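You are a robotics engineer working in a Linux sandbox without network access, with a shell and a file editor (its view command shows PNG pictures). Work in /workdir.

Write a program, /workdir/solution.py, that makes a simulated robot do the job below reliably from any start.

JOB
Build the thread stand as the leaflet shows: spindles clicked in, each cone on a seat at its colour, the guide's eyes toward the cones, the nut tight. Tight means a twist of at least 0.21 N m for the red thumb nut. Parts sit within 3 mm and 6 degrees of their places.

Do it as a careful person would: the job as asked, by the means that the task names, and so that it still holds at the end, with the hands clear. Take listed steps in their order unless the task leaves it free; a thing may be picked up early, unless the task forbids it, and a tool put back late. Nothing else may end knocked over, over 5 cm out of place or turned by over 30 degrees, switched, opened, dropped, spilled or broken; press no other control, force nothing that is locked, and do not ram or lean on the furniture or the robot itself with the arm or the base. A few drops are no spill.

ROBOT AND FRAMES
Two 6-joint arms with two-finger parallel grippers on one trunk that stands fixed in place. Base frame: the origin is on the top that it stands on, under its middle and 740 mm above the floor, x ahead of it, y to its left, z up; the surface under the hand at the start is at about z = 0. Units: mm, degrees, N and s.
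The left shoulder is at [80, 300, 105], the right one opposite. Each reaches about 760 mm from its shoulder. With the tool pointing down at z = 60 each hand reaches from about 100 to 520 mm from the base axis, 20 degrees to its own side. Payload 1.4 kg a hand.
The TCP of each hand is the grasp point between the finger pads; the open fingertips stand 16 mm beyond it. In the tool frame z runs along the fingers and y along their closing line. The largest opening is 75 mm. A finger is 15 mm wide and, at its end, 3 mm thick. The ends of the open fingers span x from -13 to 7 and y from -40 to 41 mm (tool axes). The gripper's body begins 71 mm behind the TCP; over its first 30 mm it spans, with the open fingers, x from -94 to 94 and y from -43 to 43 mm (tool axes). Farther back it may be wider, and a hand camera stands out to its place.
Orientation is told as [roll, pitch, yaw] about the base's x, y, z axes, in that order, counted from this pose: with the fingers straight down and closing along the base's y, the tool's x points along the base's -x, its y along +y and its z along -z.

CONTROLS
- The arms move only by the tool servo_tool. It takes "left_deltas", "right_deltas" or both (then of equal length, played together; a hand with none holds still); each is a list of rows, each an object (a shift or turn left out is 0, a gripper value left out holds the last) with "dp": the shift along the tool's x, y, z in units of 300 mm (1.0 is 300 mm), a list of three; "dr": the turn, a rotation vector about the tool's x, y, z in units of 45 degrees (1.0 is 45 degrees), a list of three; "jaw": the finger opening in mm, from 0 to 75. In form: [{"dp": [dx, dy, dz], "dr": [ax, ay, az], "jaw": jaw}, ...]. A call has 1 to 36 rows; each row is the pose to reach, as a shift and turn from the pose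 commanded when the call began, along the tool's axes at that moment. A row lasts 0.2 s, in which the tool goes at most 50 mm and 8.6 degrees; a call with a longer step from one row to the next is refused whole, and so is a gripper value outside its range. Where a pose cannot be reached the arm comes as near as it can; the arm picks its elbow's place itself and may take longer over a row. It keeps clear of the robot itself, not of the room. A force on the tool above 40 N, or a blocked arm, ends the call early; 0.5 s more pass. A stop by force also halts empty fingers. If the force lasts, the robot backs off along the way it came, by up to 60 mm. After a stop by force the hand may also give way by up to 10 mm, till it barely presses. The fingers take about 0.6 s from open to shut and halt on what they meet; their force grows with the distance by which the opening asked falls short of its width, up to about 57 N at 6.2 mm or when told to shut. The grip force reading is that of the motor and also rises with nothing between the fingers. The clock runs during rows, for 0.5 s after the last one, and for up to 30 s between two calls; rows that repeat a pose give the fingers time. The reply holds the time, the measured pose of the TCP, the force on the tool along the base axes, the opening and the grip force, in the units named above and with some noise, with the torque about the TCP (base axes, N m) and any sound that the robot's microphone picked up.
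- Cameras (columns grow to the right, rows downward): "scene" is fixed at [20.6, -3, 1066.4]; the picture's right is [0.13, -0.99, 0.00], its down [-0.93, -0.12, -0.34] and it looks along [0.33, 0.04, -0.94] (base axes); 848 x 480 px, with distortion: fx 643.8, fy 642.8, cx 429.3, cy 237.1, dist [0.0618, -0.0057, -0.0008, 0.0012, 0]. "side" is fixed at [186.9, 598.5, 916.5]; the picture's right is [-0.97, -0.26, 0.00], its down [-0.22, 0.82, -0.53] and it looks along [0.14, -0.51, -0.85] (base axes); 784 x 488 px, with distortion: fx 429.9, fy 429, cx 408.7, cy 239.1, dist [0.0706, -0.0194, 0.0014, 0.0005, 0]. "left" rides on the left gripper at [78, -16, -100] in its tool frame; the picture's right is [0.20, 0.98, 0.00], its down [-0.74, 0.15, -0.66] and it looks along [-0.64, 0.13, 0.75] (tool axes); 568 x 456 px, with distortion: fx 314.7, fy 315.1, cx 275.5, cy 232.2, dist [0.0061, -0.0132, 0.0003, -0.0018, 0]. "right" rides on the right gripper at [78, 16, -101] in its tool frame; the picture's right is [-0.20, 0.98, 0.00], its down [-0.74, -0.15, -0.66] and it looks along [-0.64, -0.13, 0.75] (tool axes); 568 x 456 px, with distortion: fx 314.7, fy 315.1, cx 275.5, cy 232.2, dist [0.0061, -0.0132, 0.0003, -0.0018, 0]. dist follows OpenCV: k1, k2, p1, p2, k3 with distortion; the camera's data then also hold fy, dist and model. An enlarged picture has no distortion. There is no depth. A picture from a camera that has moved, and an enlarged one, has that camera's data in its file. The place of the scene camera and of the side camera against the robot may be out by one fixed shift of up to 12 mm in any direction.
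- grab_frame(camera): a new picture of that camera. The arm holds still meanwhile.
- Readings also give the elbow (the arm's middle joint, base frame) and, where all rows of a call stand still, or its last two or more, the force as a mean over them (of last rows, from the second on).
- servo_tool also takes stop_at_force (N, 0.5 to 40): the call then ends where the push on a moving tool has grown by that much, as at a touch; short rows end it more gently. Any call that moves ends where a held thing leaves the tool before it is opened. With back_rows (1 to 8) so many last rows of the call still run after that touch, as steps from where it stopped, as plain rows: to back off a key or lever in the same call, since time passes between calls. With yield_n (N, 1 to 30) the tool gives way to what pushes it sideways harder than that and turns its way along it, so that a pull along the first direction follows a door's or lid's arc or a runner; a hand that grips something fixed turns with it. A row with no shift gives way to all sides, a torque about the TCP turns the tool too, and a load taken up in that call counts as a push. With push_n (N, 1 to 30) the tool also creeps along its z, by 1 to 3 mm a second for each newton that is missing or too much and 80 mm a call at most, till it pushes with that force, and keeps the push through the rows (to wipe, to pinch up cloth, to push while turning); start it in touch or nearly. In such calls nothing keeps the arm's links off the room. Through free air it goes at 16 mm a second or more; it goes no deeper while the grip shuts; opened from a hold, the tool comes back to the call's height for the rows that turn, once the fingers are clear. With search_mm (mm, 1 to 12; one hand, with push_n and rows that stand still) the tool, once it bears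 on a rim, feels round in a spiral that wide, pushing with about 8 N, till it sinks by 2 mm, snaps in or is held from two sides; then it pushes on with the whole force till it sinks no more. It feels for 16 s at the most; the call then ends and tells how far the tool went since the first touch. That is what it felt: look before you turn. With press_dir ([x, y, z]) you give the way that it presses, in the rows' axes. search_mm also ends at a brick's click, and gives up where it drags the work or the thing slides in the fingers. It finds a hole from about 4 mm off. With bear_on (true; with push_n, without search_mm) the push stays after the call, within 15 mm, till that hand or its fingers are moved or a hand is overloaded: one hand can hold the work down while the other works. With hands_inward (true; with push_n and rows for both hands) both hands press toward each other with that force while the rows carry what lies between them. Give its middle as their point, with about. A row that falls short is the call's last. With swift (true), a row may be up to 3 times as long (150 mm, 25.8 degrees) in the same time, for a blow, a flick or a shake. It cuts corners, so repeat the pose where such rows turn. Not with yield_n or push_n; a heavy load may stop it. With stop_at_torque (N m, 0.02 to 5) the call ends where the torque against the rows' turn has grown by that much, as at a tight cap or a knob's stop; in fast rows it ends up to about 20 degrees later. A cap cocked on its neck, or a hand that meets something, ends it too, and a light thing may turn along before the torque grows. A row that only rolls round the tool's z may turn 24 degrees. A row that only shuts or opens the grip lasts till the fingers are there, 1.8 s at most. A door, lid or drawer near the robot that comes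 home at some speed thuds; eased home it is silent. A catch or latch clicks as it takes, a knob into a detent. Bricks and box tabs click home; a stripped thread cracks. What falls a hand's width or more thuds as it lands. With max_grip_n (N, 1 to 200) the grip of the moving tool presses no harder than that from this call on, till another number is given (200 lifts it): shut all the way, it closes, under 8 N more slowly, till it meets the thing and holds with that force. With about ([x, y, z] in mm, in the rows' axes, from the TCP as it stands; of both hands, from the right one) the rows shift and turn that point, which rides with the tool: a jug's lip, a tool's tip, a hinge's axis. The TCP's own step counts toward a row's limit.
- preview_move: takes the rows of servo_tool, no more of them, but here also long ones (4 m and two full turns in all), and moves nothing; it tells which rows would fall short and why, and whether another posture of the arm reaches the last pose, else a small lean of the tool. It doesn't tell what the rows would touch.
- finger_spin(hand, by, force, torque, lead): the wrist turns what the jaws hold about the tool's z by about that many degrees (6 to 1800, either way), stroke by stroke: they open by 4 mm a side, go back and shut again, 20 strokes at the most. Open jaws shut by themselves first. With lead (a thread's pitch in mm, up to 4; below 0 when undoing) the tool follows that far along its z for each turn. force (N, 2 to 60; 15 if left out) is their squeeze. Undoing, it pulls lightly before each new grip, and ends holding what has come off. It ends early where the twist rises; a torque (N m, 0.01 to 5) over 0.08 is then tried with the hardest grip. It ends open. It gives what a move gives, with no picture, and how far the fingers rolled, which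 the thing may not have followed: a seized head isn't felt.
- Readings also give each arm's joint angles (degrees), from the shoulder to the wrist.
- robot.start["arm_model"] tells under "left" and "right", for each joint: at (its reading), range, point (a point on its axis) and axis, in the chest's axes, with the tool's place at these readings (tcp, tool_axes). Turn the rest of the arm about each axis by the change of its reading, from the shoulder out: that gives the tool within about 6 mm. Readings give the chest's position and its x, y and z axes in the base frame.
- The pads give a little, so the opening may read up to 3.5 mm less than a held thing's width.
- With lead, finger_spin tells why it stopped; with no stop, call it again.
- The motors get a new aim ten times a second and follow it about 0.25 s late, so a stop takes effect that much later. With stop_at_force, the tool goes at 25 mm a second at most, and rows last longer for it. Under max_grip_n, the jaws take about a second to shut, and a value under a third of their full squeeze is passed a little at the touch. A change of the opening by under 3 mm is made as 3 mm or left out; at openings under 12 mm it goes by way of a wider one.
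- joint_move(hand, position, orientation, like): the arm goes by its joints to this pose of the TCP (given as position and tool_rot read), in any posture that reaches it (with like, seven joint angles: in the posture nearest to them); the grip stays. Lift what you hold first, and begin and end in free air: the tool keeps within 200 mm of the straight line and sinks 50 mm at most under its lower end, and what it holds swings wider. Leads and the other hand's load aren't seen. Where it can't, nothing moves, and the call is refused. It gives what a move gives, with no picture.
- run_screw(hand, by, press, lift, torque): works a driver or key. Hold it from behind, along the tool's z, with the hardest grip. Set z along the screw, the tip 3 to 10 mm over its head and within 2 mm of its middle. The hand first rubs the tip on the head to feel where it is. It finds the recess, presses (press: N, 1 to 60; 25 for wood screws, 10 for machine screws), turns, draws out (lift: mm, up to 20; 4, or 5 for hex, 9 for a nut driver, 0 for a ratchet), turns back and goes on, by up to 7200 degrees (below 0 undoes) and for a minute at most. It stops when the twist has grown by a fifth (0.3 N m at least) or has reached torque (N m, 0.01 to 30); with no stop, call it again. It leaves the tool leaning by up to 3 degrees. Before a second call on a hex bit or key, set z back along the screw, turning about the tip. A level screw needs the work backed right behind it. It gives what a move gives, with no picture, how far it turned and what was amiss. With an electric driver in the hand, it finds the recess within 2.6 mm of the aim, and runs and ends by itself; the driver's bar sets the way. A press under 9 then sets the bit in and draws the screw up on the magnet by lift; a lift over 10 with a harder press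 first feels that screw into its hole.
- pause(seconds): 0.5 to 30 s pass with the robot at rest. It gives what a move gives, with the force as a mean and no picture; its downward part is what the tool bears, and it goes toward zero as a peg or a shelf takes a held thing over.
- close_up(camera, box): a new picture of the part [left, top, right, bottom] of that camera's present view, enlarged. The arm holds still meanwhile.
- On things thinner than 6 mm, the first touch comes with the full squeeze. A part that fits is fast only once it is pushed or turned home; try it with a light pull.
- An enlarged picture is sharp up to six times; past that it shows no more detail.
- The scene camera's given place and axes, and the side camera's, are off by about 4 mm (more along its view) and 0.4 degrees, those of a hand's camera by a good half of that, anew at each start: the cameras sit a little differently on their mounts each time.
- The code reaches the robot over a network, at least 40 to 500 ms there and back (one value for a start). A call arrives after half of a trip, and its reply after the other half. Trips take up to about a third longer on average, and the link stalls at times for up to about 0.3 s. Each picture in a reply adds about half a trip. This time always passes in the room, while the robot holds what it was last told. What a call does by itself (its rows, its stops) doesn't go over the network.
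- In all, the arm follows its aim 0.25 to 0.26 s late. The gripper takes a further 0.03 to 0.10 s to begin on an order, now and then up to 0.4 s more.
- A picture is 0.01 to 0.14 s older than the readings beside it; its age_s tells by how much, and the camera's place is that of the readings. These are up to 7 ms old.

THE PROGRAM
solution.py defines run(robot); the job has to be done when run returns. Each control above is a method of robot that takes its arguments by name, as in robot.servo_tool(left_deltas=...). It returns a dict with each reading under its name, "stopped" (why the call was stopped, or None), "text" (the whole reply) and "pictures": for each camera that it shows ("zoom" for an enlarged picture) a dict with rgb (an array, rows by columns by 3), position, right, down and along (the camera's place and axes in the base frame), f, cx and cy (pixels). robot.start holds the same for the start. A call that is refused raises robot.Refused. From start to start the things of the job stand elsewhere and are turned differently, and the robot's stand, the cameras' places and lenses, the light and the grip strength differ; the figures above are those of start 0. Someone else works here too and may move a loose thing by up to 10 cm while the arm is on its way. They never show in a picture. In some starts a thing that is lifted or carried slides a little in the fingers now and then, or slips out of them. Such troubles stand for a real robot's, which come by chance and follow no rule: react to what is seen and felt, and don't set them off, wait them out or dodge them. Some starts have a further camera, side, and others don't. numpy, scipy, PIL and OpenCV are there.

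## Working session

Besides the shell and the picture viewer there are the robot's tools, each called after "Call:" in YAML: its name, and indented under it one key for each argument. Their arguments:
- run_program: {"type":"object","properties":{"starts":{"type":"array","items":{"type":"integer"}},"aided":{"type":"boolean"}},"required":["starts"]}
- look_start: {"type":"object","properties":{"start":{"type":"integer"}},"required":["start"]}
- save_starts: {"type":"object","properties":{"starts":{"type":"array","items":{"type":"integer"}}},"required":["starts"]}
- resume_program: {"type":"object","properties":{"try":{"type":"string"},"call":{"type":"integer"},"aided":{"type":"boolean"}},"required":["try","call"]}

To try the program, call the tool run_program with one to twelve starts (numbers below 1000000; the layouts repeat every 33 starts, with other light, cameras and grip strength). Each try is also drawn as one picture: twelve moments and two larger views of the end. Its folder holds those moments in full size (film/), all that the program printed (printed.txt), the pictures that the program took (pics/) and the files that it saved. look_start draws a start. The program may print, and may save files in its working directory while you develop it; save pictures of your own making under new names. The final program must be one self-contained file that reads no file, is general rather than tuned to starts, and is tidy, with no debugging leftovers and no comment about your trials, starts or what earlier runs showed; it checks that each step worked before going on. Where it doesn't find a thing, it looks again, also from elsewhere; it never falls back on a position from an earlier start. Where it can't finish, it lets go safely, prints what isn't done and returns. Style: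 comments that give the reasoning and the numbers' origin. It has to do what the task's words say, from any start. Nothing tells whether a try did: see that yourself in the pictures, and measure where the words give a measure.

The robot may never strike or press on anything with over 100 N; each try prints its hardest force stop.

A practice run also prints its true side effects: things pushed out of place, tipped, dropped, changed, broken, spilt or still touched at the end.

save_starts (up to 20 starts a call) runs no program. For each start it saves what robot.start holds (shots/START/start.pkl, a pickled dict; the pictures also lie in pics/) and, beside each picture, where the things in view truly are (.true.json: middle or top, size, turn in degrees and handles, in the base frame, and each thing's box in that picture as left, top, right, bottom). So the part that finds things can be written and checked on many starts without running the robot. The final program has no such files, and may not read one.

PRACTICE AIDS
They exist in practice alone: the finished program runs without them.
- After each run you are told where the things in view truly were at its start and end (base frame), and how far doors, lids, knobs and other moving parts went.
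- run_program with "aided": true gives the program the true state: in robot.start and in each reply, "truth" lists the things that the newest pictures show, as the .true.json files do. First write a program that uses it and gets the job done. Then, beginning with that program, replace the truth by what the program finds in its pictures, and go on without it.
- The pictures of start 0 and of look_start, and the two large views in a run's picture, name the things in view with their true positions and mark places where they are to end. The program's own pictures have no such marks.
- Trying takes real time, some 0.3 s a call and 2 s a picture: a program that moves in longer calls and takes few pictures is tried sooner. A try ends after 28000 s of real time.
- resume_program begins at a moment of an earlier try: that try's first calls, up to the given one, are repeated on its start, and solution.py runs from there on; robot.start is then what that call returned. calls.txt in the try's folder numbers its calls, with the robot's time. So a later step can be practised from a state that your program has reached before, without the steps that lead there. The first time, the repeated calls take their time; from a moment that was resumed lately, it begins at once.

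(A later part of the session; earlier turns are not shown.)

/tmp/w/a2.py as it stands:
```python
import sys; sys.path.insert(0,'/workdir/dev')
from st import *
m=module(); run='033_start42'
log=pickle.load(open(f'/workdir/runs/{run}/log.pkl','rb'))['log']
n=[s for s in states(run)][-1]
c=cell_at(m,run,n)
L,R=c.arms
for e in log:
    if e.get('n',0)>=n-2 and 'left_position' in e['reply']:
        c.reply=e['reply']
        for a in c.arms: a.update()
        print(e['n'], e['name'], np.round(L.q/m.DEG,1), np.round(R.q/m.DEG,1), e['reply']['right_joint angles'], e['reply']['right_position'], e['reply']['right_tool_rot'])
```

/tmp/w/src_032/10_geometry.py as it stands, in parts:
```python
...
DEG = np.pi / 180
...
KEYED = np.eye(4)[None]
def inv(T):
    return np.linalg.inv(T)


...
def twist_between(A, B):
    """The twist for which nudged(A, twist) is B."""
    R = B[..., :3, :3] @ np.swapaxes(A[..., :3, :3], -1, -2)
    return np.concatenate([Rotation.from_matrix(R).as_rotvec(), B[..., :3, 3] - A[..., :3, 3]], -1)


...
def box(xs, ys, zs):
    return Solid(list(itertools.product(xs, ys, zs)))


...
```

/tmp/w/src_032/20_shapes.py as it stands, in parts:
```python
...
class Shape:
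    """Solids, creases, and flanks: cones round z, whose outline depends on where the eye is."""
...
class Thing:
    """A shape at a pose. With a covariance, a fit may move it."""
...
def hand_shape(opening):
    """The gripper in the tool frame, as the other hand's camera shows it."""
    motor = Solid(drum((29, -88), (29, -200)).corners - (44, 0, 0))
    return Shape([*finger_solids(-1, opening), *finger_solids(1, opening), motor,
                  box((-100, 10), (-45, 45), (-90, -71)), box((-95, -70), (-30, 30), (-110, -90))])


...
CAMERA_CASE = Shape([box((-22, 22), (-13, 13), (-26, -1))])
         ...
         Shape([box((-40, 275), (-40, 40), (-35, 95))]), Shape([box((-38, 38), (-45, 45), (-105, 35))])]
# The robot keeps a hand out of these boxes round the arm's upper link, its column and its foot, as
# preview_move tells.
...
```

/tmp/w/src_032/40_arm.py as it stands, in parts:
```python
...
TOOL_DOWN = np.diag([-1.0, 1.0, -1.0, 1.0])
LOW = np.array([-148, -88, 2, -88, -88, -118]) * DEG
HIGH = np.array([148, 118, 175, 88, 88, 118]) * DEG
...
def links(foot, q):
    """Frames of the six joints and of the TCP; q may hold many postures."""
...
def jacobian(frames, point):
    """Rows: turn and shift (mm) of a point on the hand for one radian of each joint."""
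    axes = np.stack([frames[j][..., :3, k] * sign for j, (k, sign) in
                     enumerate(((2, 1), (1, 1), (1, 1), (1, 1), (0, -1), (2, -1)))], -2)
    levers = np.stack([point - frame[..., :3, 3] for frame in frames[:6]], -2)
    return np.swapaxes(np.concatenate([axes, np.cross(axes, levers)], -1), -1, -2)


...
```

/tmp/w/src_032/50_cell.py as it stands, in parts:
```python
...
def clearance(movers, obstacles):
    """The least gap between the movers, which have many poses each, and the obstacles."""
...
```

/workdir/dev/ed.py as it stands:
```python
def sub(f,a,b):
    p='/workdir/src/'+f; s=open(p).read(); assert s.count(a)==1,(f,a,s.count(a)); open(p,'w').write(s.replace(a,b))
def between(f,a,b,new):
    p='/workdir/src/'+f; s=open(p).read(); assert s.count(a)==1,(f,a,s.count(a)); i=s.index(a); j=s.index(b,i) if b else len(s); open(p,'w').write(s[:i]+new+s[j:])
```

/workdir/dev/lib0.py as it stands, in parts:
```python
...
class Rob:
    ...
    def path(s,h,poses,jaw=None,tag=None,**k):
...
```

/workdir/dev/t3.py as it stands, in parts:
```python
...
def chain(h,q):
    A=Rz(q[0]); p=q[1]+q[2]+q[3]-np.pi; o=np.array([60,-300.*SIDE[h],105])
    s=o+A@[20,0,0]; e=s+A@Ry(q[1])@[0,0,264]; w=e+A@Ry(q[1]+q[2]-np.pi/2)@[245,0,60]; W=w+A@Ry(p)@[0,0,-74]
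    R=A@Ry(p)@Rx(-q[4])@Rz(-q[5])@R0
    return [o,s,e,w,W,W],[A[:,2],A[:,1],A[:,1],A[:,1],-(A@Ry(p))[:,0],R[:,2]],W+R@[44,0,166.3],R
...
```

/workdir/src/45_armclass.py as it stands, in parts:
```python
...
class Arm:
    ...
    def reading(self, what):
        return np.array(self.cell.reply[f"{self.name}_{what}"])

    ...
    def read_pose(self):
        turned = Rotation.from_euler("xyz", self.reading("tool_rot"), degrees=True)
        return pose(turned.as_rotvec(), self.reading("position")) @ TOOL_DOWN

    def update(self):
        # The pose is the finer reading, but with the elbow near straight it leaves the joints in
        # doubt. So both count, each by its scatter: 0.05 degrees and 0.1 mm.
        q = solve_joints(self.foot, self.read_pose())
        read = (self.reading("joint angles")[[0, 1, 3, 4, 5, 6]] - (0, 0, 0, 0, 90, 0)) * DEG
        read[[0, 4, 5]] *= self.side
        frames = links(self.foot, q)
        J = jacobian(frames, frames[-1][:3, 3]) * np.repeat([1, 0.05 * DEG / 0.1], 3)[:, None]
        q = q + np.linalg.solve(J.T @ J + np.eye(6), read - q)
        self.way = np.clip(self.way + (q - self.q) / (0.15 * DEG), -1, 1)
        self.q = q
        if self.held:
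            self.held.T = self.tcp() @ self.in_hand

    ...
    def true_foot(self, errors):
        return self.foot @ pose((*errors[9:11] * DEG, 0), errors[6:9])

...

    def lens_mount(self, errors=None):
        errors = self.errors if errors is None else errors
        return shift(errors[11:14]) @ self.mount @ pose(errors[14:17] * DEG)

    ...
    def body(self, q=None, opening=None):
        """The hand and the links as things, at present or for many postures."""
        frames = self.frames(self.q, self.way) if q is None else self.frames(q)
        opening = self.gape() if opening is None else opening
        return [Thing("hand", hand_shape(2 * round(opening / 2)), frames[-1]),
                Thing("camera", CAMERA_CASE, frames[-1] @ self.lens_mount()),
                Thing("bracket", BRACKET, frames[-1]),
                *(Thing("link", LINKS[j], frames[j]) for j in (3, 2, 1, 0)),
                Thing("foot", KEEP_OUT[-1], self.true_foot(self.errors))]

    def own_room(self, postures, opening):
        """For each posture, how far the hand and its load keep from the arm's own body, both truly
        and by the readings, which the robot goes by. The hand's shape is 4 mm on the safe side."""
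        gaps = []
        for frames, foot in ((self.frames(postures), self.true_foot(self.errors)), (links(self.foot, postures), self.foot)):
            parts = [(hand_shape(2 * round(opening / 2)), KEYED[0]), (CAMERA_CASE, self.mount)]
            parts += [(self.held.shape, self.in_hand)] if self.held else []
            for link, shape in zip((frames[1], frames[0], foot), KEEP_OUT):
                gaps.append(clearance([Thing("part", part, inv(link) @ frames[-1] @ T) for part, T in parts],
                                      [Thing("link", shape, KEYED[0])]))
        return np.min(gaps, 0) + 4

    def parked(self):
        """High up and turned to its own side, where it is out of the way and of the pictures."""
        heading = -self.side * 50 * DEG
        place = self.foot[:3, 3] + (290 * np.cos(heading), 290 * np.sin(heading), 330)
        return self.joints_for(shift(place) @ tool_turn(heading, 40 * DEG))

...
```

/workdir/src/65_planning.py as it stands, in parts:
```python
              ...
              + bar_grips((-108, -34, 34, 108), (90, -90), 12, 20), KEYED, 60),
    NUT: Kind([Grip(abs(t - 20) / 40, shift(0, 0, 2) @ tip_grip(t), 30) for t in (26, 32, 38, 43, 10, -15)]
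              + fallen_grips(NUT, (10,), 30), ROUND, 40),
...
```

```bash
cd /workdir; f=runs/033_start39/notes.txt; awk '/STATE .*cone/{c++} c>=5' $f | grep -vE '^\s|^<run_path|^$|truth|candidate|^sol|stops so far|swing' | cut -c1-210; tail -32 $f | grep swing | cut -c1-60 | tr '\n' ';'
```

```text
[494] STATE pink cone clock 939
[494] PLAN mast 1.08 [('right', 14, 30)]
[498] inspect <mast [ 485.4 -510.5    7.7] lean 0.1 yaw -88.9 sup 0.93/173> rot[-0.07  0.04  0.25] mm[-1.43  1.41  0.72] ov_066.jpg
[500] inspect <mast [ 485.1 -510.6    7.5] lean 0.0 yaw -88.9 sup 0.86/161> rot[ 0.05 -0.03  0.03] mm[-0.31 -0.11 -0.19] ov_067.jpg
[501] at grip rot[ 0.05 -0.15 -0.23] mm[0.22 0.7  1.94]
[502] shut 13.50 51.6 rot[-0.05 -0.3  -0.21] mm[0.75 0.39 1.34]
[503] lifted 13.50 [-5.4  3.3 -4. ]
[508] work <mast [378.6 -83.5  50.9] lean 1.2 yaw -94.1 sup 0.98/128> <base [342.8 -77.4   0.3] lean 0.1 yaw -94.2 sup 0.97/96> rot[-0.01 -0.02 -0.08] mm[0.22 0.15 1.37] rot[-0.12 -0.09 -0.08] mm[ 0.41 -0.43  0
[515] lined up rot[-0.05 -0.25  0.31] mm[-0.09  0.04  1.66]
[517] work <mast [382.7 -80.3  46.6] lean 0.3 yaw -93.8 sup 0.96/92> <base [342.9 -76.8   0.2] lean 0.1 yaw -94.2 sup 0.84/67> rot[0.05 0.02 0.04] mm[0.19 0.05 0.6 ] rot[-0.13 -0.01 -0.1 ] mm[0.51 0.17 0.24] ov
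[517] lined up rot[ 0.01 -0.31  0.37] mm[-0.01 -0.5   2.35]
[518] enter [-0.19 -0.12 -5.89] [0.  0.3 0.7]
[519] lower [-0.33 -0.78  5.72] [1.5 2.2 1.2]
[520] lower [-0.59 -0.63  0.7 ] [2.8 2.9 2.8]
[521] down rot[-0.14  0.16  0.06] mm[-0.98 -0.9   0.33] [0.1 0.2 4.1]
[525] measure <mast [382.7 -80.8   6. ] lean 0.3 yaw -95.5 sup 0.93/143> <base [343.  -77.4   0.3] lean 0.0 yaw -94.1 sup 1.00/21> rot[-0.24 -0.19 -1.41] mm[-0.18 -0.5  -0.8 ] ov_070.jpg
[527] STATE mast clock 998
[527] PLAN bar 5.86 [('left', 20, 41)]
[532] inspect <bar [491.  156.8  14.8] lean 0.6 yaw -89.3 sup 0.84/228> rot[-0.13 -0.15  0.05] mm[-0.11  1.91 -0.41] ov_071.jpg
[534] inspect <bar [491.2 156.4  14.9] lean 0.7 yaw -89.3 sup 0.82/206> rot[-0.2  -0.01 -0.04] mm[ 0.23 -0.39  0.17] ov_072.jpg
[537] at grip rot[ 0.    0.09 -0.24] mm[ 0.   -0.79  0.27]
[538] shut 19.00 52.0 rot[ 0.07  0.15 -0.13] mm[ 0.12 -0.53  0.37]
[539] lifted 19.00 [-1.1  0.2 -3. ]
[543] work <bar [384.  -79.2 211.7] lean 0.4 yaw -93.6 sup 0.83/253> <mast [382.9 -81.6   8.4] lean 0.4 yaw -94.1 sup 0.93/163> rot[0.24 0.23 0.18] mm[-0.24  0.1  -0.62] rot[-0.25  0.26  0.06] mm[ 0.66 -1.74  2
[547] lined up rot[-0.02  0.33 -0.11] mm[ 0.04 -0.04 -1.99]
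[549] work <bar [383.6 -81.6 203.5] lean 0.7 yaw -94.3 sup 0.81/212> <mast [382.7 -80.7   6.6] lean 0.6 yaw -94.2 sup 0.98/80> rot[-0.18 -0.1  -0.09] mm[-0.1  -0.62  0.11] rot[-0.22  0.51 -0.05] mm[ 0.48 -0.84 
[557] lined up rot[0.52 0.63 0.12] mm[ 1.17 -0.59 -6.36]
[558] enter [ -1.16   1.4  -13.71] [ 6.4 -4.6  3. ]
[561] work <bar [383.1 -79.4 182.9] lean 2.1 yaw -94.0 sup 0.78/213> <mast [382.8 -81.1   6.8] lean 0.2 yaw -94.0 sup 0.91/117> rot[0.25 0.11 0.17] mm[ 0.12 -0.46 -0.24] rot[-0.17  0.04  0.06] mm[ 0.54 -1.26  1
[566] lined up rot[0.37 0.23 0.07] mm[ 0.02  0.49 -1.36]
[568] work <bar [382.8 -79.5 186.7] lean 0.2 yaw -94.2 sup 0.81/207> <mast [382.3 -80.3   6.3] lean 0.1 yaw -94.1 sup 0.94/89> rot[-0.24 -0.1  -0.17] mm[-0.12  0.67  0.25] rot[-0.03 -0.09  0.04] mm[ 0.03 -0.47 
[576] lined up rot[-0.25  0.01 -0.19] mm[-0.03 -0.21  0.11]
[577] enter [  0.36   1.8  -10.99] [ 5.8 -4.4  2.6]
[578] down rot[0.02 0.02 0.1 ] mm[ 2.06 -0.21 -1.02] [ 3.9 -2.5  8.2]
[582] measure <bar [381.9 -81.3 170.7] lean 0.1 yaw -94.0 sup 0.87/208> <mast [382.3 -80.3   5.7] lean 0.3 yaw -94.1 sup 0.94/32> rot[-0.25  0.08  0.12] mm[-0.49 -0.25  0.05] ov_077.jpg
[583] STATE bar clock 1076
[583] PLAN nut 3.20 [('right', 30, 26)]
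[588] inspect <nut [ 472.1 -242.9    0.1] lean 0.0 yaw -0.0 sup 0.00/0> rot[-0. -0.  0.] mm[0. 0. 0.] ov_078.jpg
[588] TROUBLE the nut is not where it was , line 2570, in fit_part
[604] likely <nut [ 469.4 -246.3    0.1] lean 0.0 yaw -0.0 sup 0.01/4> 0.09
[604] likely <nut [ 465.1 -257.9    0. ] lean 0.0 yaw -0.0 sup 0.06/29> 0.14
[604] likely <nut [ 461.8 -267.1   19. ] lean 0.0 yaw 0.0 sup 0.05/26> 0.15
[608] examined <nut [ 420.  -247.4    0.6] lean 0.5 yaw -6.1 sup 0.89/140> <nut [ 420.1 -247.2   20.7] lean 179.4 yaw 173.2 sup 0.48/99>
[608] best <nut [ 420.  -247.4    0.6] lean 0.5 yaw -6.1 sup 0.89/140> ov_079.jpg
[608] REFOUND <nut [ 420.  -247.4    0.6] lean 0.5 yaw -6.1 sup 0.89/140> [-52.12  -4.45   0.52] ov_080.jpg
[608] PLAN relay nut inf inf [] None
[608] TROUBLE no grip takes the nut to its place Traceback (most recent call last):
[608] PLAN relay nut inf 9.75 ['right'] [180. -60.]
[610] inspect <nut [ 419.  -247.5    0.2] lean 0.4 yaw -6.1 sup 0.89/67> rot[ 0.12 -0.03 -0.02] mm[-0.97 -0.12 -0.43] ov_081.jpg
[612] inspect <nut [ 419.4 -247.7    0. ] lean 0.2 yaw -6.1 sup 0.88/67> rot[ 0.16 -0.02 -0.03] mm[ 0.37 -0.2  -0.21] ov_082.jpg
[613] at grip rot[ 0.02  0.02 -0.11] mm[ 0.01 -0.46  0.43]
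[614] shut 27.20 36.3 rot[ 0.03 -0.05 -0.05] mm[-0.34 -0.08 -0.95]
[615] lifted 27.20 [ 0.7  0.3 -2.4]
[619] lower [ 0.25 -0.23  4.92] [ 0.6 -1.2  1.5]
[620] lower [0.31 0.34 0.06] [-0.2 -1.8  2.4]
[621] down rot[ 0.33 -0.04  0.07] mm[-0.01  0.64 -0.09] [-0.1  1.9  3.8]
[624] PLAN nut 2.57 [('right', 30, 26)]
[626] inspect <nut [180.6 -57.7  -0. ] lean 0.2 yaw 165.1 sup 0.96/75> rot[-0.12  0.11 -0.  ] mm[ 0.31  1.81 -0.02] ov_083.jpg
[628] inspect <nut [181.  -57.8   0.2] lean 0.2 yaw 165.1 sup 0.96/75> rot[-0.06 -0.01  0.01] mm[ 0.36 -0.15  0.26] ov_084.jpg
[631] at grip rot[ 0.22 -0.06  0.13] mm[ 0.25 -0.06 -0.76]
[632] shut 28.50 36.7 rot[ 0.37 -0.26  0.08] mm[ 1.01  0.61 -0.59]
[633] lifted 28.50 [ 0.3  1.3 -3.1]
[638] work <nut [380.5 -80.7 205. ] lean 0.4 yaw 146.0 sup 0.81/93> <mast [382.2 -79.2   5.9] lean 0.1 yaw -93.9 sup 0.90/115> rot[ 0.08  0.12 -0.04] mm[-0.24  0.01  0.38] rot[ 0.06 -0.11  0.24] mm[-0.08  0.66 
[640] lined up rot[ 0.08  0.09 -0.  ] mm[ 0.26 -0.01 -1.27]
[642] work <nut [382.2 -79.4 201.6] lean 0.2 yaw 146.1 sup 0.82/93> <mast [382.3 -79.5   5.7] lean 0.0 yaw -94.0 sup 1.00/39> rot[ 0.07 -0.02 -0.01] mm[ 0.08  0.05 -0.07] rot[ 0.04 -0.03  0.09] mm[ 0.03  0.38 -
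[642] lined up rot[ 0.17 -0.02  0.14] mm[-0.02  0.25 -1.09]
[643] enter [-0.56 -1.22 -9.25] [3.6 2.4 3.8]
[651] STATE nut clock 1227
[651] strokes right 82.50 172.50 [ 24.92  12.49  74.5   68.92 -28.19 -45.39]
[655] nut <nut [381.8 -79.5 189.7] lean 0.4 yaw -96.3 sup 0.88/81> <bar [381.8 -79.8 170.9] lean 0.2 yaw -96.3 sup 0.88/219> [-0.3  -0.07  6.74] ov_087.jpg
[677] nut <nut [382.  -79.5 187. ] lean 0.3 yaw -103.1 sup 0.88/80> <bar [381.9 -79.5 170.8] lean 0.2 yaw -103.1 sup 0.89/229> [-0.06  0.06  4.19] ov_088.jpg
[699] nut <nut [382.  -79.6 184.6] lean 0.2 yaw -101.2 sup 0.89/81> <bar [381.9 -79.7 170.8] lean 0.2 yaw -101.2 sup 0.88/209> [-0.13  0.01  1.76] ov_089.jpg
[709]    | stopped in row 6 (right hand): the torque grew by the amount asked; the commanded pose is now the measured one
[712] nut <nut [382.3 -79.9 183.7] lean 0.2 yaw -103.7 sup 0.85/77> <bar [382.1 -79.9 170.9] lean 0.2 yaw -103.7 sup 0.87/207> [-0.03  0.09  0.77] ov_090.jpg
[716] nut <nut [381.9 -79.8 184. ] lean 0.2 yaw -96.8 sup 0.87/80> <bar [381.8 -79.9 171.1] lean 0.1 yaw -96.8 sup 0.83/189> [-0.14  0.04  0.92] ov_091.jpg
[738] nut <nut [381.6 -79.7 183.5] lean 0.3 yaw -103.0 sup 0.87/79> <bar [381.5 -79.7 170.8] lean 0.0 yaw -103.0 sup 0.86/184> [0.01 0.17 0.73] ov_092.jpg
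[743] nut <nut [381.  -80.2 184.2] lean 0.5 yaw -96.9 sup 0.85/77> <bar [380.9 -80.3 171.5] lean 0.1 yaw -96.9 sup 0.84/179> [-0.14  0.05  0.69] ov_093.jpg
[704] swing 172.38 44 -0.08 [-0.03 -0.06 -0.05] [-5.  -0.9 -;[705] swing 82.86 0 0.15 [-0.03 -0.02  0.12] [-4.3 -5.4 -0.4;[706] swing 172.65 44 -0.05 [ 0.   -0.07 -0.02] [-5.4 -1.4 -;[707] swing 83.17 0 0.13 [ 0.08 -0.01  0.11] [-3.1 -2.7 -4. ;[708] swing 172.75 44 -0.03 [ 0.02 -0.09 -0.01] [-2.2  0.2 -;[711] swing 127.21 44 0.05 [0.03 0.04 0.05] [1.  0.3 1.2] 43;[713] swing 82.55 44 0.05 [0.1  0.   0.03] [-1.6 -3.9 -2.8] ;[714] swing 172.72 0 -0.07 [-0.01 -0.13 -0.04] [-5.2 -0.1 -1;[715] swing 127.28 44 0.06 [-0.04  0.08  0.05] [3.5 0.9 2.2];[717] swing 172.63 44 -0.03 [ 0.03  0.03 -0.02] [-3.9 -2.1 -;[719] swing 164.74 0 0.09 [0.08 0.12 0.07] [ 3.8 -0.4  3.4] ;[720] swing 156.79 0 0.07 [0.09 0.07 0.06] [4.1 0.5 3.5] 28.;[721] swing 148.56 0 0.10 [0.03 0.09 0.09] [3.4 1.4 2.4] 28.;[722] swing 140.64 0 0.13 [0.12 0.08 0.12] [3.6 0.3 1.3] 28.;[723] swing 132.62 0 0.09 [0.06 0.05 0.09] [3.6 2.  0.8] 28.;[724] swing 124.54 0 0.10 [ 0.13 -0.04  0.09] [-1.3 -2.4 -0.;[725] swing 116.91 0 0.08 [ 0.14 -0.06  0.07] [ 0.3 -1.8 -0.;[726] swing 108.83 0 0.12 [ 0.12 -0.1   0.1 ] [-3.  -3.1 -0.;[727] swing 100.73 0 0.22 [ 0.2  -0.12  0.2 ] [-1.3 -3.6 -0.;[728] swing 93.07 0 0.25 [ 0.23 -0.09  0.22] [-1.8 -5.1 -0.7;[729] swing 85.59 0 0.32 [ 0.21 -0.11  0.31] [-0.5 -2.6  0.5;[730] swing 172.63 44 -0.14 [-0.04 -0.07 -0.11] [-5.8 -0.8 -;[732] swing 165.40 0 0.28 [-0.02  0.11  0.25] [6.3 0.8 4.9] ;[733] swing 156.73 0 0.17 [-0.04  0.06  0.13] [6.6 1.1 4.2] ;[734] swing 150.28 0 0.43 [-0.07  0.16  0.41] [ 4.5 -0.3  4.;[735] swing 142.36 0 0.47 [-0.05  0.14  0.45] [4.2 0.  2.5] ;[740] swing 148.62 0 -0.07 [ 0.   -0.09 -0.06] [-4.2 -1.5 -0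;
```

```bash
cd /workdir; f=runs/033_start90/notes.txt; grep -A13 TROUBLE $f | cut -c1-150; awk '/STATE .*cone/{c++} c>=5' $f | grep -vE '^\s|^<run_path|^$|truth|candidate|^sol|stops so far|swing' | cut -c1-190; tail -32 $f | grep swing | cut -c1-40 | tr '\n' ';'
```

```text
[531] TROUBLE no free way for the left arm rt, site), site)
                  ~~~~~^^^^^^^^^^^^^^^^^^
  File "solution.py", line 2543, in fetch
    return take_up(cell, part, best.moves)
  File "solution.py", line 1907, in take_up
    hand_over(cell, part, move)
    ~~~~~~~~~^^^^^^^^^^^^^^^^^^
  File "solution.py", line 1895, in hand_over
    cell.park(giver)
    ~~~~~~~~~^^^^^^^
  File "solution.py", line 1079, in park
    self.travel(arm, arm.parked())
    ~~~~~~~~~~~^^^^^^^^^^^^^^^^^^^
  File "solution.py", line 1074, in travel
[467] STATE teal cone clock 970
[467] PLAN mast 1.61 [('right', 14, 40)]
[471] inspect <mast [ 483.8 -616.8    6.5] lean 0.1 yaw -90.6 sup 0.58/100> rot[ 0.1  -0.02 -0.61] mm[-3.48  2.84 -0.53] ov_066.jpg
[473] inspect <mast [ 485.6 -616.7    6.5] lean 0.2 yaw -90.2 sup 0.72/129> rot[0.08 0.05 0.4 ] mm[1.78 0.02 0.02] ov_067.jpg
[476] at grip rot[-0.03 -0.16 -0.18] mm[ 0.7  -0.36  0.56]
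[477] shut 13.30 52.6 rot[-0.03 -0.16 -0.11] mm[ 0.91 -0.07  0.47]
[478] lifted 13.30 [-3.9  4.6 -3.7]
[483] work <mast [ 319.8 -203.    49.3] lean 1.1 yaw -84.3 sup 0.79/91> <base [ 285.2 -204.8   -0.1] lean 0.1 yaw -84.6 sup 0.92/78> rot[-0.   -0.07  0.38] mm[ 0.15  0.17 -2.16] rot[-0.03 -0
[492] lined up rot[ 0.11 -0.04  0.13] mm[-0.05  0.31  0.24]
[494] work <mast [ 324.9 -200.6   41.8] lean 0.1 yaw -84.4 sup 0.93/91> <base [ 285.4 -206.     0.7] lean 0.1 yaw -84.6 sup 0.92/57> rot[0.05 0.1  0.11] mm[-0.08  0.1  -2.47] rot[-0.01 -0.08
[502] lined up rot[0.12 0.23 0.12] mm[-0.73  0.1   0.61]
[503] enter [-0.67 -0.1  -4.64] [2.3 0.4 1.4]
[504] lower [-0.95 -0.56  9.  ] [2.5 0.3 1.5]
[505] lower [-0.78  0.39  0.03] [2.8 1.9 2.3]
[506] down rot[-0.24  0.34  0.36] mm[-1.45  0.27 -3.6 ] [0.1 1.5 1.4]
[510] measure <mast [ 325.4 -202.6    6.2] lean 0.2 yaw -84.3 sup 0.85/111> <base [ 285.6 -205.5    0.3] lean 0.0 yaw -84.7 sup 0.94/15> rot[-0.21 -0.13  0.42] mm[-0.08 -0.76 -0.63] ov_070.j
[512] STATE mast clock 1045
[512] PLAN relay bar 11.98 inf [] None
[512] PLAN bar 11.98 [('left', 20, 15), ('right', 12, 90)]
[515] inspect <bar [500.2  58.2  14.9] lean 0.9 yaw 93.6 sup 0.80/161> rot[ 0.07 -0.14 -0.05] mm[-1.51  0.51  0.9 ] ov_071.jpg
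[517] inspect <bar [500.1  57.9  14.7] lean 1.1 yaw 93.5 sup 0.84/154> rot[ 0.03 -0.16 -0.12] mm[-0.06 -0.29 -0.23] ov_072.jpg
[518] at grip rot[-0.01  0.21  0.15] mm[-0.59  0.65 -0.89]
[519] shut 19.40 52.9 rot[0.18 0.27 0.04] mm[-0.71 -0.03 -2.41]
[520] lifted 19.40 [-0.1  0.2 -2.2]
[524] inspect <bar [ 492.1 -133.8  328.5] lean 126.9 yaw 94.2 sup 0.74/48> rot[ 0.25  0.26 -0.15] mm[ 1.26 -2.75 -0.21] ov_073.jpg
[526] inspect <bar [ 491.4 -133.1  329.2] lean 126.7 yaw 94.1 sup 0.86/54> rot[-0.05  0.29  0.14] mm[-0.53  0.79  0.69] ov_074.jpg
[527] at grip rot[ 0.12 -0.24 -0.11] mm[-0.81  0.57  1.12]
[528] shut 11.50 52.8 rot[ 0.21 -0.01 -0.  ] mm[-0.53  0.96 -0.33]
[531] TROUBLE no free way for the left arm rt, site), site)
[531] PLAN bar 6.39 [('right', 13, 90)]
[537] work <bar [ 326.  -203.   209.6] lean 0.3 yaw -84.5 sup 0.80/251> <mast [ 325.  -201.6    5.9] lean 0.3 yaw -84.4 sup 0.71/41> rot[ 0.11 -0.36  0.55] mm[ 0.82  0.65 -0.68] rot[-0.11 -0
[544] lined up rot[ 0.35  0.21 -0.12] mm[ 0.1  -0.39 -1.58]
[546] work <bar [ 323.9 -202.   201.2] lean 0.4 yaw -84.5 sup 0.89/194> <mast [ 324.8 -201.8    6. ] lean 0.2 yaw -84.6 sup 1.00/16> rot[ 0.08 -0.15 -0.05] mm[-0.33 -0.36 -0.18] rot[ 0.05 -0
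[546] lined up rot[ 0.27 -0.03  0.09] mm[-0.33 -0.03 -1.81]
[547] enter [-0.13  0.18 -5.62] [-0.6 -0.4  1.6]
[550] work <bar [ 324.  -202.4  188.9] lean 0.4 yaw -84.6 sup 0.79/219> <mast [ 324.5 -201.7    6. ] lean 0.3 yaw -84.6 sup 0.95/55> rot[ 0.1  -0.09 -0.02] mm[-0.38 -0.34 -0.14] rot[-0.17 -0
[551] lined up rot[-0.28  0.28 -0.19] mm[ 0.28 -0.26 -1.38]
[553] work <bar [ 323.9 -201.4  185.7] lean 0.5 yaw -84.8 sup 0.78/162> <mast [ 324.7 -201.7    6. ] lean 0.4 yaw -84.6 sup 0.88/35> rot[-0.01 -0.1  -0.01] mm[0.04 0.04 0.04] rot[-0.17 -0.38
[553] lined up rot[-0.3   0.25 -0.15] mm[ 0.28 -0.19 -1.36]
[554] enter [-0.04  0.14 -7.24] [0.3 0.4 2. ]
[555] lower [0.04 0.66 0.3 ] [0.1 0.  3.1]
[556] down rot[-0.08 -0.04  0.27] mm[ 0.02  0.73 -0.41] [0.3 0.9 2.4]
[560] measure <bar [ 325.  -202.1  171.3] lean 0.2 yaw -84.1 sup 0.68/43> <mast [ 325.  -201.8    6. ] lean 0.0 yaw -84.7 sup 0.00/0> rot[ 0.18 -0.11  0.58] mm[ 0.02 -0.3   0.35] ov_079.jpg
[562] STATE bar clock 1158
[562] PLAN nut 4.27 [('right', 30, 26)]
[565] inspect <nut [ 489.4 -294.3   -1.1] lean 0.1 yaw -0.0 sup 0.96/76> rot[0.03 0.04 0.  ] mm[-0.85 -2.16 -1.14] ov_080.jpg
[567] inspect <nut [ 488.8 -294.2   -1.2] lean 0.1 yaw -0.0 sup 0.95/75> rot[-0.02  0.07  0.  ] mm[-0.6   0.11 -0.11] ov_081.jpg
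[568] at grip rot[ 0.04 -0.45 -0.02] mm[ 0.79 -0.57  1.79]
[569] shut 28.10 36.9 rot[ 0.18 -0.31 -0.03] mm[ 0.45 -0.4   0.8 ]
[570] lifted 28.10 [ 3.5  0.3 -0.9]
[575] work <nut [ 324.4 -202.7  206.6] lean 0.6 yaw 80.0 sup 0.80/98> <mast [ 325.3 -201.4    5.9] lean 0.1 yaw -84.8 sup 0.94/98> rot[-0.06  0.1   0.02] mm[-0.77 -0.06  0.23] rot[ 0.06 -0.0
[578] lined up rot[-0.11 -0.33  0.38] mm[-0.23  0.11  1.61]
[580] work <nut [ 325.  -201.5  204.4] lean 0.5 yaw 80.7 sup 0.79/94> <mast [ 325.2 -202.5    5.7] lean 0.0 yaw -84.8 sup 0.95/59> rot[-0.21 -0.07  0.07] mm[ 0.2  -0.06 -0.1 ] rot[-0.04  0.0
[581] lined up rot[-0.48 -0.72  0.48] mm[0.14 0.3  1.67]
[582] enter [-0.93  0.18 -9.29] [2.4 1.5 2.3]
[590] STATE nut clock 1220
[590] strokes right 60.00 150.00 [ 14.35  -3.56  88.41  80.01 -19.81 -46.94]
[594] nut <nut [ 325.1 -202.4  189.8] lean 0.5 yaw -86.9 sup 0.90/75> <bar [ 325.1 -202.7  171. ] lean 0.1 yaw -86.9 sup 0.85/170> [-0.28  0.01  6.75] ov_084.jpg
[616] nut <nut [ 324.9 -201.9  187.2] lean 0.4 yaw -92.1 sup 0.90/75> <bar [ 324.8 -201.9  170.9] lean 0.1 yaw -92.1 sup 0.85/169> [-0.06  0.13  4.22] ov_085.jpg
[638] nut <nut [ 325.  -201.7  184.4] lean 0.3 yaw -93.9 sup 0.90/75> <bar [ 324.8 -201.7  170.8] lean 0.1 yaw -93.9 sup 0.88/170> [0.02 0.14 1.66] ov_086.jpg
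[648]    | stopped in row 4 (right hand): the torque grew by the amount asked; the commanded pose is now the measured one
[651] nut <nut [ 325.1 -202.2  183.5] lean 0.4 yaw -92.9 sup 0.94/78> <bar [ 325.1 -202.2  170.8] lean 0.1 yaw -92.9 sup 0.87/164> [0.02 0.09 0.74] ov_087.jpg
[655] nut <nut [ 325.1 -202.2  183.7] lean 0.4 yaw -87.2 sup 0.89/74> <bar [ 325.  -202.2  170.8] lean 0.0 yaw -87.2 sup 0.87/165> [0.04 0.12 0.88] ov_088.jpg
[656] PLAN turn bar 6.50 [np.float64(1.3), np.float64(1.7), np.float64(1.9)]
[660] inspect <bar [ 324.4 -200.5  171.9] lean 0.5 yaw -87.1 sup 0.67/130> rot[-0.46 -0.02  0.06] mm[-0.62  1.67  1.06] ov_089.jpg
[662] inspect <bar [ 324.2 -201.5  170.8] lean 0.1 yaw -87.1 sup 0.70/112> rot[0.42 0.09 0.02] mm[-0.15 -1.   -1.09] ov_090.jpg
[669] at grip rot[ 0.21 -0.16  0.53] mm[-0.1   0.11 -1.77]
[670] shut 19.10 52.8 rot[ 0.2  -0.18  0.52] mm[ 0.12 -0.16 -2.06]
[679] nut <nut [ 325.5 -202.4  183.6] lean 0.2 yaw -81.6 sup 0.92/76> <bar [ 325.4 -202.1  170.9] lean 0.2 yaw -81.6 sup 0.86/159> [0.33 0.06 0.67] ov_091.jpg
[699] nut <nut [ 325.1 -201.8  183.4] lean 0.2 yaw -89.8 sup 0.94/79> <bar [ 324.9 -201.6  170.8] lean 0.2 yaw -89.8 sup 0.88/204> [0.14 0.14 0.6 ] ov_092.jpg
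[704] nut <nut [ 325.6 -200.8  183.3] lean 0.1 yaw -86.2 sup 0.96/80> <bar [ 325.4 -200.7  170.7] lean 0.2 yaw -86.2 sup 0.88/205> [0.16 0.13 0.65] ov_093.jpg
[647] swing 149.96 44 -0.03 [-0.02 -0.06;[650] swing 104.94 44 0.06 [-0.02  0.07 ;[652] swing 60.03 44 0.05 [ 0.05 -0.03  ;[653] swing 150.15 0 -0.11 [-0.06 -0.1  ;[654] swing 104.74 44 0.07 [0.01 0.08 0.;[680] swing 149.89 44 -0.05 [-0.03 -0.06;[682] swing 142.05 0 0.05 [0.03 0.02 0.0;[683] swing 133.98 0 0.04 [0.03 0.07 0.0;[684] swing 126.23 0 0.08 [-0.01  0.06  ;[685] swing 118.49 0 0.09 [0.02 0.02 0.0;[686] swing 110.36 0 0.05 [0.02 0.06 0.0;[687] swing 102.08 0 0.07 [-0.04  0.04  ;[688] swing 93.97 0 0.11 [ 0.06 -0.02  0;[689] swing 86.20 0 0.09 [ 0.08 -0.05  0;[690] swing 78.40 0 0.17 [ 0.09 -0.14  0;[691] swing 70.72 0 0.18 [ 0.09 -0.15  0;[692] swing 63.51 0 0.29 [ 0.07 -0.09  0;[693] swing 150.09 44 -0.09 [-0.03 -0.04;[695] swing 143.56 0 0.38 [0.03 0.01 0.3;[696] swing 136.08 0 0.45 [0.01 0.16 0.4;[701] swing 139.68 0 -0.09 [-0.04 -0.07 ;
```

```bash
cd /workdir; sed -n '/^def twist_between/,/^def nudged/p' src/10_geometry.py; cat dev/tf.py dev/fakepatch.py; ls dev
```

```text
def twist_between(A, B):
    """The twist for which nudged(A, twist) is B."""
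    R = B[..., :3, :3] @ np.swapaxes(A[..., :3, :3], -1, -2)
    return np.concatenate([Rotation.from_matrix(R).as_rotvec(), B[..., :3, 3] - A[..., :3, 3]], -1)


def yaw_of(T):
    return np.arctan2(T[1, 0], T[0, 0])


def lean_of(T):
    return np.arccos(np.clip(T[2, 2], -1, 1))


def wrap(angle):
    return (angle + np.pi) % (2 * np.pi) - np.pi


def swing(a, b):
    """The least turn, as a rotation vector, that brings direction a onto direction b."""
    axis = np.cross(unit(a), unit(b))
    return unit(axis) * np.arctan2(np.linalg.norm(axis), unit(a) @ unit(b))


def spread(T, turns, shifts):
    """Covariance of a pose, from its deviations about (degrees) and along (mm) the axes of T."""
    R = np.kron(np.eye(2), T[:3, :3])
    return R @ np.diag(np.r_[np.multiply(turns, DEG), shifts] ** 2) @ R.T


class Solid:
    """A convex solid: it hides edges from a camera and keeps the hands away."""

    def __init__(self, corners):
        hull = ConvexHull(corners)
        self.corners = hull.points[hull.vertices]
        self.facets = hull.points[hull.simplices]
        self.planes = np.unique(hull.equations.round(4), axis=0)
        self.middle = (self.corners.min(0) + self.corners.max(0)) / 2
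        self.radius = np.linalg.norm(self.corners - self.middle, axis=1).max()

    def gap(self, points):
        return (points @ self.planes[:, :3].T + self.planes[:, 3]).max(-1)

    def hides(self, points, eye, grow):
        """Which points have the solid, grown by some mm, between them and the eye."""
        start = points @ self.planes[:, :3].T + self.planes[:, 3] - grow
        rate = (eye - points) @ self.planes[:, :3].T
        cross = -start / np.where(np.abs(rate) < 1e-9, 1e-9, rate)
        enter = np.where(rate < -1e-9, cross, 0).max(1)
        leave = np.where(rate >= -1e-9, cross, 1).min(1)
        return np.maximum(enter, 0) < np.minimum(leave, 1)

    def skin(self, step):
        """Points all over the surface, about one step apart."""
        points = [self.corners]
        for facet in self.facets:
            n = int(2 * np.linalg.norm(facet - np.roll(facet, 1, 0), axis=1).max() / step) + 1
            shares = [(i, j, n - i - j) for i in range(n + 1) for j in range(n + 1 - i)]
            points.append(np.array(shares) / n @ facet)
        points = np.vstack(points)
        return points[np.unique(np.round(points / step), axis=0, return_index=True)[1]]


def box(xs, ys, zs):
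    return Solid(list(itertools.product(xs, ys, zs)))


def drum(*rings):
    """A convex solid round the z axis, from (radius, z) rings."""
    angles = np.arange(20) * np.pi / 10
    return Solid([(r * np.cos(a), r * np.sin(a), z) for r, z in rings for a in angles])
import sys; sys.path.insert(0,'/workdir/dev')
from fake import *
m=load_module(); m.ECHO[0]=True; m.DRAW[0]=False
if len(sys.argv)>2: exec(sys.argv[2])
m.run(Fake(int(sys.argv[1]),m))
import os
def _insp(cell,arm,part,reach): pass
m.inspect=_insp
_j=m.Arm.jaws
def jaws(s,opening,rows=4,**k):
    _j(s,opening if opening>0 or 'max_grip_n' not in k else W[0],rows)
W=[10]; m.Arm.jaws=jaws
_p=m.take_hold
def take_hold(cell,arm,part,G): W[0]=G.width; _p(cell,arm,part,G)
m.take_hold=take_hold
m.sight_work=lambda cell,eyes,target,*a: target
_c=m.click_home
def click_home(arm,goal):
    arm.cell.robot.r.state['text']='heard: snap'; _c(arm,goal); arm.cell.robot.r.state['text']=''
m.click_home=click_home
m.measure=lambda cell,arm,part,site:0
def look(s): s.height=0; s.askew=-2
m.Strokes.look=look
m.Strokes.tighten=lambda s,free:None
m.save_state=lambda *a:None
def get_ready(cell):
    import glob
    n=int(sys.argv[1]); cell.unknown=[]
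    extra=pickle.load(open('/workdir/dev/extra.pkl','rb')).get(n%33,{})
    cell.things=m.truth_world(cell.robot.start['truth'],**extra); return list(m.THREADS[:2])+['yellow','purple','black']
m.ready=get_ready
_t=m.Cell.travel
def travel(cell,arm,goal,opening=None):
    try: _t(cell,arm,goal,opening)
    except m.Trouble as e:
        if 'no free way' in str(e):
            np=m.np; print('NOWAY',arm.name,(arm.q/m.DEG).round(),(goal/m.DEG).round(),'held',arm.held and arm.held.name,'other',(cell.other(arm).q/m.DEG).round())
            for d in list(m.itertools.islice(cell.detours(arm,goal),6)):
                rows=cell.rows_through(arm,[arm.q,*d,goal]); print('NOWAY  ',cell.room(arm,np.vstack([arm.q,rows]),opening).round().astype(int).tolist())
        raise
m.Cell.travel=travel
def look_over(cell,low,high,times): return []
if os.environ.get('DROPFAKE'):
    def refind(cell,thing):
        T=next(m.free_spots(cell,thing,cell.standing(thing))); thing.T=T@m.turn(2,1.)@m.resting(thing.shape,m.RESTS[thing.shape][-1] if thing.shape in (m.SPINDLE,m.MAST,m.CONE) else 0)
    m.refind=refind
a5.py
a6.py
an.py
build.py
c1.py
cal.pkl
census.py
census2.py
col.py
devtools.py
drops.py
dry.sh
dryall.sh
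e1.py
e2.py
e2lib.py
ed.py
extra.pkl
f1.py
f2.py
f3.py
fake.py
fakepatch.py
lib0.py
m1.png
m2.png
m6.png
m7.png
montage.py
off.py
ov.py
pb.py
sc.py
sc2.py
sc3.py
sc4.py
sc5.py
sc6.py
sc7.py
sc8.py
sc9.py
st.py
t1.py
t2.py
t3.py
t4.py
t5.py
t6.py
t7.py
tf.py
topview.py
vis0.py
x1.py
x10.py
x11.py
x12.py
x13.py
x14.py
x15.py
x16.py
x2.py
x3.py
x4.py
x5.py
x6.py
x7.py
x8.py
x9.py
xlib.py
```

```bash
cd /workdir; python3 - <<'E'
import sys; sys.path.insert(0,'dev')
from ed import *
between('45_armclass.py','        # The pose is the finer reading','        self.way = np.clip(self.way + (q','''        # The pose is the finer reading, but with the elbow near straight it leaves the joints in
        # doubt. So both count, each by its scatter: 0.05 degrees and 0.1 mm.
        q = (self.reading("joint angles")[[0, 1, 3, 4, 5, 6]] - (0, 0, 0, 0, 90, 0)) * DEG
        q[[0, 4, 5]] *= self.side
        frames, weights = links(self.foot, q), np.repeat([1, 0.05 * DEG / 0.1], 3)
        J = jacobian(frames, frames[-1][:3, 3]) * weights[:, None]
        q += np.linalg.solve(J.T @ J + np.eye(6), J.T @ (twist_between(frames[-1], self.read_pose()) * weights))
''')
between('45_armclass.py','    def own_room','    def parked','''    def own_room(self, postures, opening):
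        """For each posture, how far the hand and its load keep from the arm's own body and from the
        parked other arm, both truly and by the readings, which the robot goes by. The hand's shape
        is 4 mm on the safe side, which only the other arm needs."""
        parts = [(hand_shape(2 * round(opening / 2)), KEYED[0]), (CAMERA_CASE, self.mount)]
        parts += [(self.held.shape, self.in_hand)] if self.held else []
        other, gaps = self.cell.other(self), []
        for truly in (True, False):
            tools = self.chain(postures, truly)[-1]
            near = (np.linalg.norm(tools[:, :2, 3] - other.foot[:2, 3], axis=1) < 400).any()
            for arm, q, grace in [(self, postures, 4)] + [(other, other.parked(), 0)] * near:
                for link, shape in zip(arm.chain(q, truly), KEEP_OUT):
                    gaps.append(grace + clearance([Thing("part", part, inv(link) @ tools @ T) for part, T in parts],
                                                  [Thing("link", shape, KEYED[0])]))
        return np.min(gaps, 0)

''')
sub('45_armclass.py','''    def lens_mount(self''','''    def chain(self, q, truly):
        """The frames from the foot to the TCP, as they truly are or as the readings have them."""
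        return [self.true_foot(self.errors), *self.frames(q)] if truly else [self.foot, *links(self.foot, q)]

    def lens_mount(self''')
sub('45_armclass.py','KEEP_OUT[-1], self.true_foot','KEEP_OUT[0], self.true_foot')
between('20_shapes.py',"# The robot keeps a hand out",None,'''# The robot keeps a hand out of these boxes round an arm's foot, its column and its upper link, as
# preview_move tells.
KEEP_OUT = [Shape([box((-36, 36), (-104, 104), (0, 70))]), Shape([box((-55, 55), (-34, 34), (0, 142))]),
            Shape([box((-41, 41), (-27, 27), (-35, 290))])]
''')
sub('40_arm.py','LOW = np.array([-148, -88, 2, -88, -88, -118]) * DEG','LOW = np.array([-148, -88, 17, -88, -88, -118]) * DEG  # the elbow is straight at 14, and must not pass that')
sub('65_planning.py','(26, 32, 38, 43, 10, -15)','(26, 32, 38, 43, 10, 0, -15, -30)')
E
sed -i 's/\[(other, other.parked(), 0)\] \* near/[(other, other.parked(), 0)] * int(near)/' src/45_armclass.py; grep -n "KEEP_OUT" src/*.py dev/fake.py; tail -5 src/20_shapes.py; cat dev/fake.py; sed -i 's/^n=.*$/n=states(run)[-1]/' /tmp/w/a2.py; python3 /tmp/w/a2.py | tail -3
```

```text
src/20_shapes.py:216:KEEP_OUT = [Shape([box((-36, 36), (-104, 104), (0, 70))]), Shape([box((-55, 55), (-34, 34), (0, 142))]),
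src/45_armclass.py:81:                Thing("foot", KEEP_OUT[0], self.true_foot(self.errors))]
src/45_armclass.py:94:                for link, shape in zip(arm.chain(q, truly), KEEP_OUT):
         Shape([box((-40, 275), (-40, 40), (-35, 95))]), Shape([box((-38, 38), (-45, 45), (-105, 35))])]
# The robot keeps a hand out of these boxes round an arm's foot, its column and its upper link, as
# preview_move tells.
KEEP_OUT = [Shape([box((-36, 36), (-104, 104), (0, 70))]), Shape([box((-55, 55), (-34, 34), (0, 142))]),
            Shape([box((-41, 41), (-27, 27), (-35, 290))])]
"""A kinematic stand-in for the robot, to catch slips of the pen before a real run; and a replay of logged runs."""
import sys,pickle,json,glob,os,numpy as np,cv2,importlib.util
from scipy.spatial.transform import Rotation as Ro
def load_module(path='/workdir/solution.py'):
    sp=importlib.util.spec_from_file_location('sol',path); m=importlib.util.module_from_spec(sp); sys.modules['sol']=m; sp.loader.exec_module(m); return m
class Refused(Exception): pass
class End(BaseException): pass
class Replay:
    Refused=Refused
    def __init__(s,run,strict=True):
        s.dir=f'/workdir/runs/{run}'; d=pickle.load(open(s.dir+'/log.pkl','rb')); s.start=d['start']; s.log=d['log']; s.i=0; s.stop=None
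        fs=sorted((f for f in glob.glob(s.dir+'/pics/*.png') if '/000_' not in f),key=lambda f:int(os.path.basename(f).split('_')[0])); s.files=dict(zip([e['n'] for e in s.log if e.get('reply',{}).get('pictures')],fs))
    def __getattr__(s,name):
        def f(**k):
            if s.i>=len(s.log): raise End('log over')
            e=s.log[s.i]
            if s.stop and e.get('n',0)>=s.stop: raise End('stop')
            s.i+=1
            if e['name']!=name: raise End(f'diverged at {s.i}: {name} vs {e["name"]}')
            if 'refused' in e: raise Refused(e['refused'])
            return s.reply(e)
        return f
    def reply(s,e):
        r=dict(e['reply']); r['pictures']={}
        for c,p in e['reply']['pictures'].items():
            r['pictures'][c]=dict(p,rgb=cv2.imread(s.files[e['n']])[...,::-1].copy())
        return r
class Fake:
    Refused=Refused
    def __init__(s,n,m):
        s.start=pickle.load(open(f'/workdir/shots/{n}/start.pkl','rb')); s.m=m; T={}
        for f in glob.glob(f'/workdir/shots/{n}/pics/*.true.json'):
            for t in json.load(open(f))['things']: T[(t['name'],tuple(t['centre']))]=t
        s.start['truth']=list(T.values()); s.state={k:v for k,v in s.start.items() if k not in('pictures',)}; s.state['text']=''; s.state['pictures']={}
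    def get(s,h): return s.m.pose(Ro.from_euler('xyz',s.state[h+'_tool_rot'],degrees=True).as_rotvec(),s.state[h+'_position'])@s.m.TOOL_DOWN
    def put(s,h,T):
        q=np.degrees(s.m.solve_joints(s.m.shift(*s.start['arm_model'][h]['point'][0][:2],0),T)); q[[0,4,5]]*=1 if h=='right' else -1
        s.state[h+'_joint angles']=[q[0],q[1],0,q[2],q[3],q[4]+90,q[5]]; s.state[h+'_position']=T[:3,3].tolist(); s.state[h+'_tool_rot']=Ro.from_matrix((T@s.m.TOOL_DOWN)[:3,:3]).as_euler('xyz',degrees=True).tolist()
    def joint_move(s,hand,position,orientation,**k):
        s.state[hand+'_position']=position; s.state[hand+'_tool_rot']=orientation; s.put(hand,s.get(hand)); return dict(s.state)
    def servo_tool(s,**k):
        for h in('left','right'):
            if h+'_deltas' in k:
                T0=s.get(h); prev=np.eye(4)
                for r in k[h+'_deltas']:
                    T=s.m.pose(np.array(r['dr'])*np.pi/4,np.array(r['dp'])*300); w=s.m.twist_between(prev,T); prev=T
                    if np.linalg.norm(w[3:])>50 or np.degrees(np.linalg.norm(w[:3]))>8.6: raise Refused(f'long row {np.linalg.norm(w[3:])} {np.degrees(np.linalg.norm(w[:3]))}')
                    if 'jaw' in r: s.state[h+'_gripper_width']=r['jaw']
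                s.put(h,T0@T); s.state['clock']+=0.2*len(k[h+'_deltas'])+.5
        return dict(s.state)
    def pause(s,**k): return dict(s.state)
    def grab_frame(s,camera): return dict(s.state,pictures={camera:s.start['pictures'][camera]})
    def close_up(s,camera,box): return dict(text='',pictures={'zoom':s.start['pictures'][camera]})
520 servo_tool [47.7 -8.5 67.1 80.  -3.1 -1.9] [47.1 50.2 44.  64.6 -0.4 -8.3] [47.1, 50.2, 0.0, 44.0, 64.6, 89.6, -8.3] [416.2, 76.0, 76.0] [-2.8, -21.1, 56.0]
521 servo_tool [47.7 -8.5 67.1 80.  -3.1 -1.9] [47.1 50.6 43.6 64.8 -0.3 -8.3] [47.1, 50.6, 0.0, 43.6, 64.8, 89.7, -8.3] [416.5, 76.2, 74.4] [-2.9, -20.8, 56.1]
522 servo_tool [47.7 -8.5 67.1 80.  -3.1 -1.9] [47.1 59.7 15.  82.  -0.2 -8.3] [47.1, 59.7, 0.0, 15.0, 82.0, 89.8, -8.3] [420.3, 79.6, 122.6] [-3.3, -23.0, 56.2]
```

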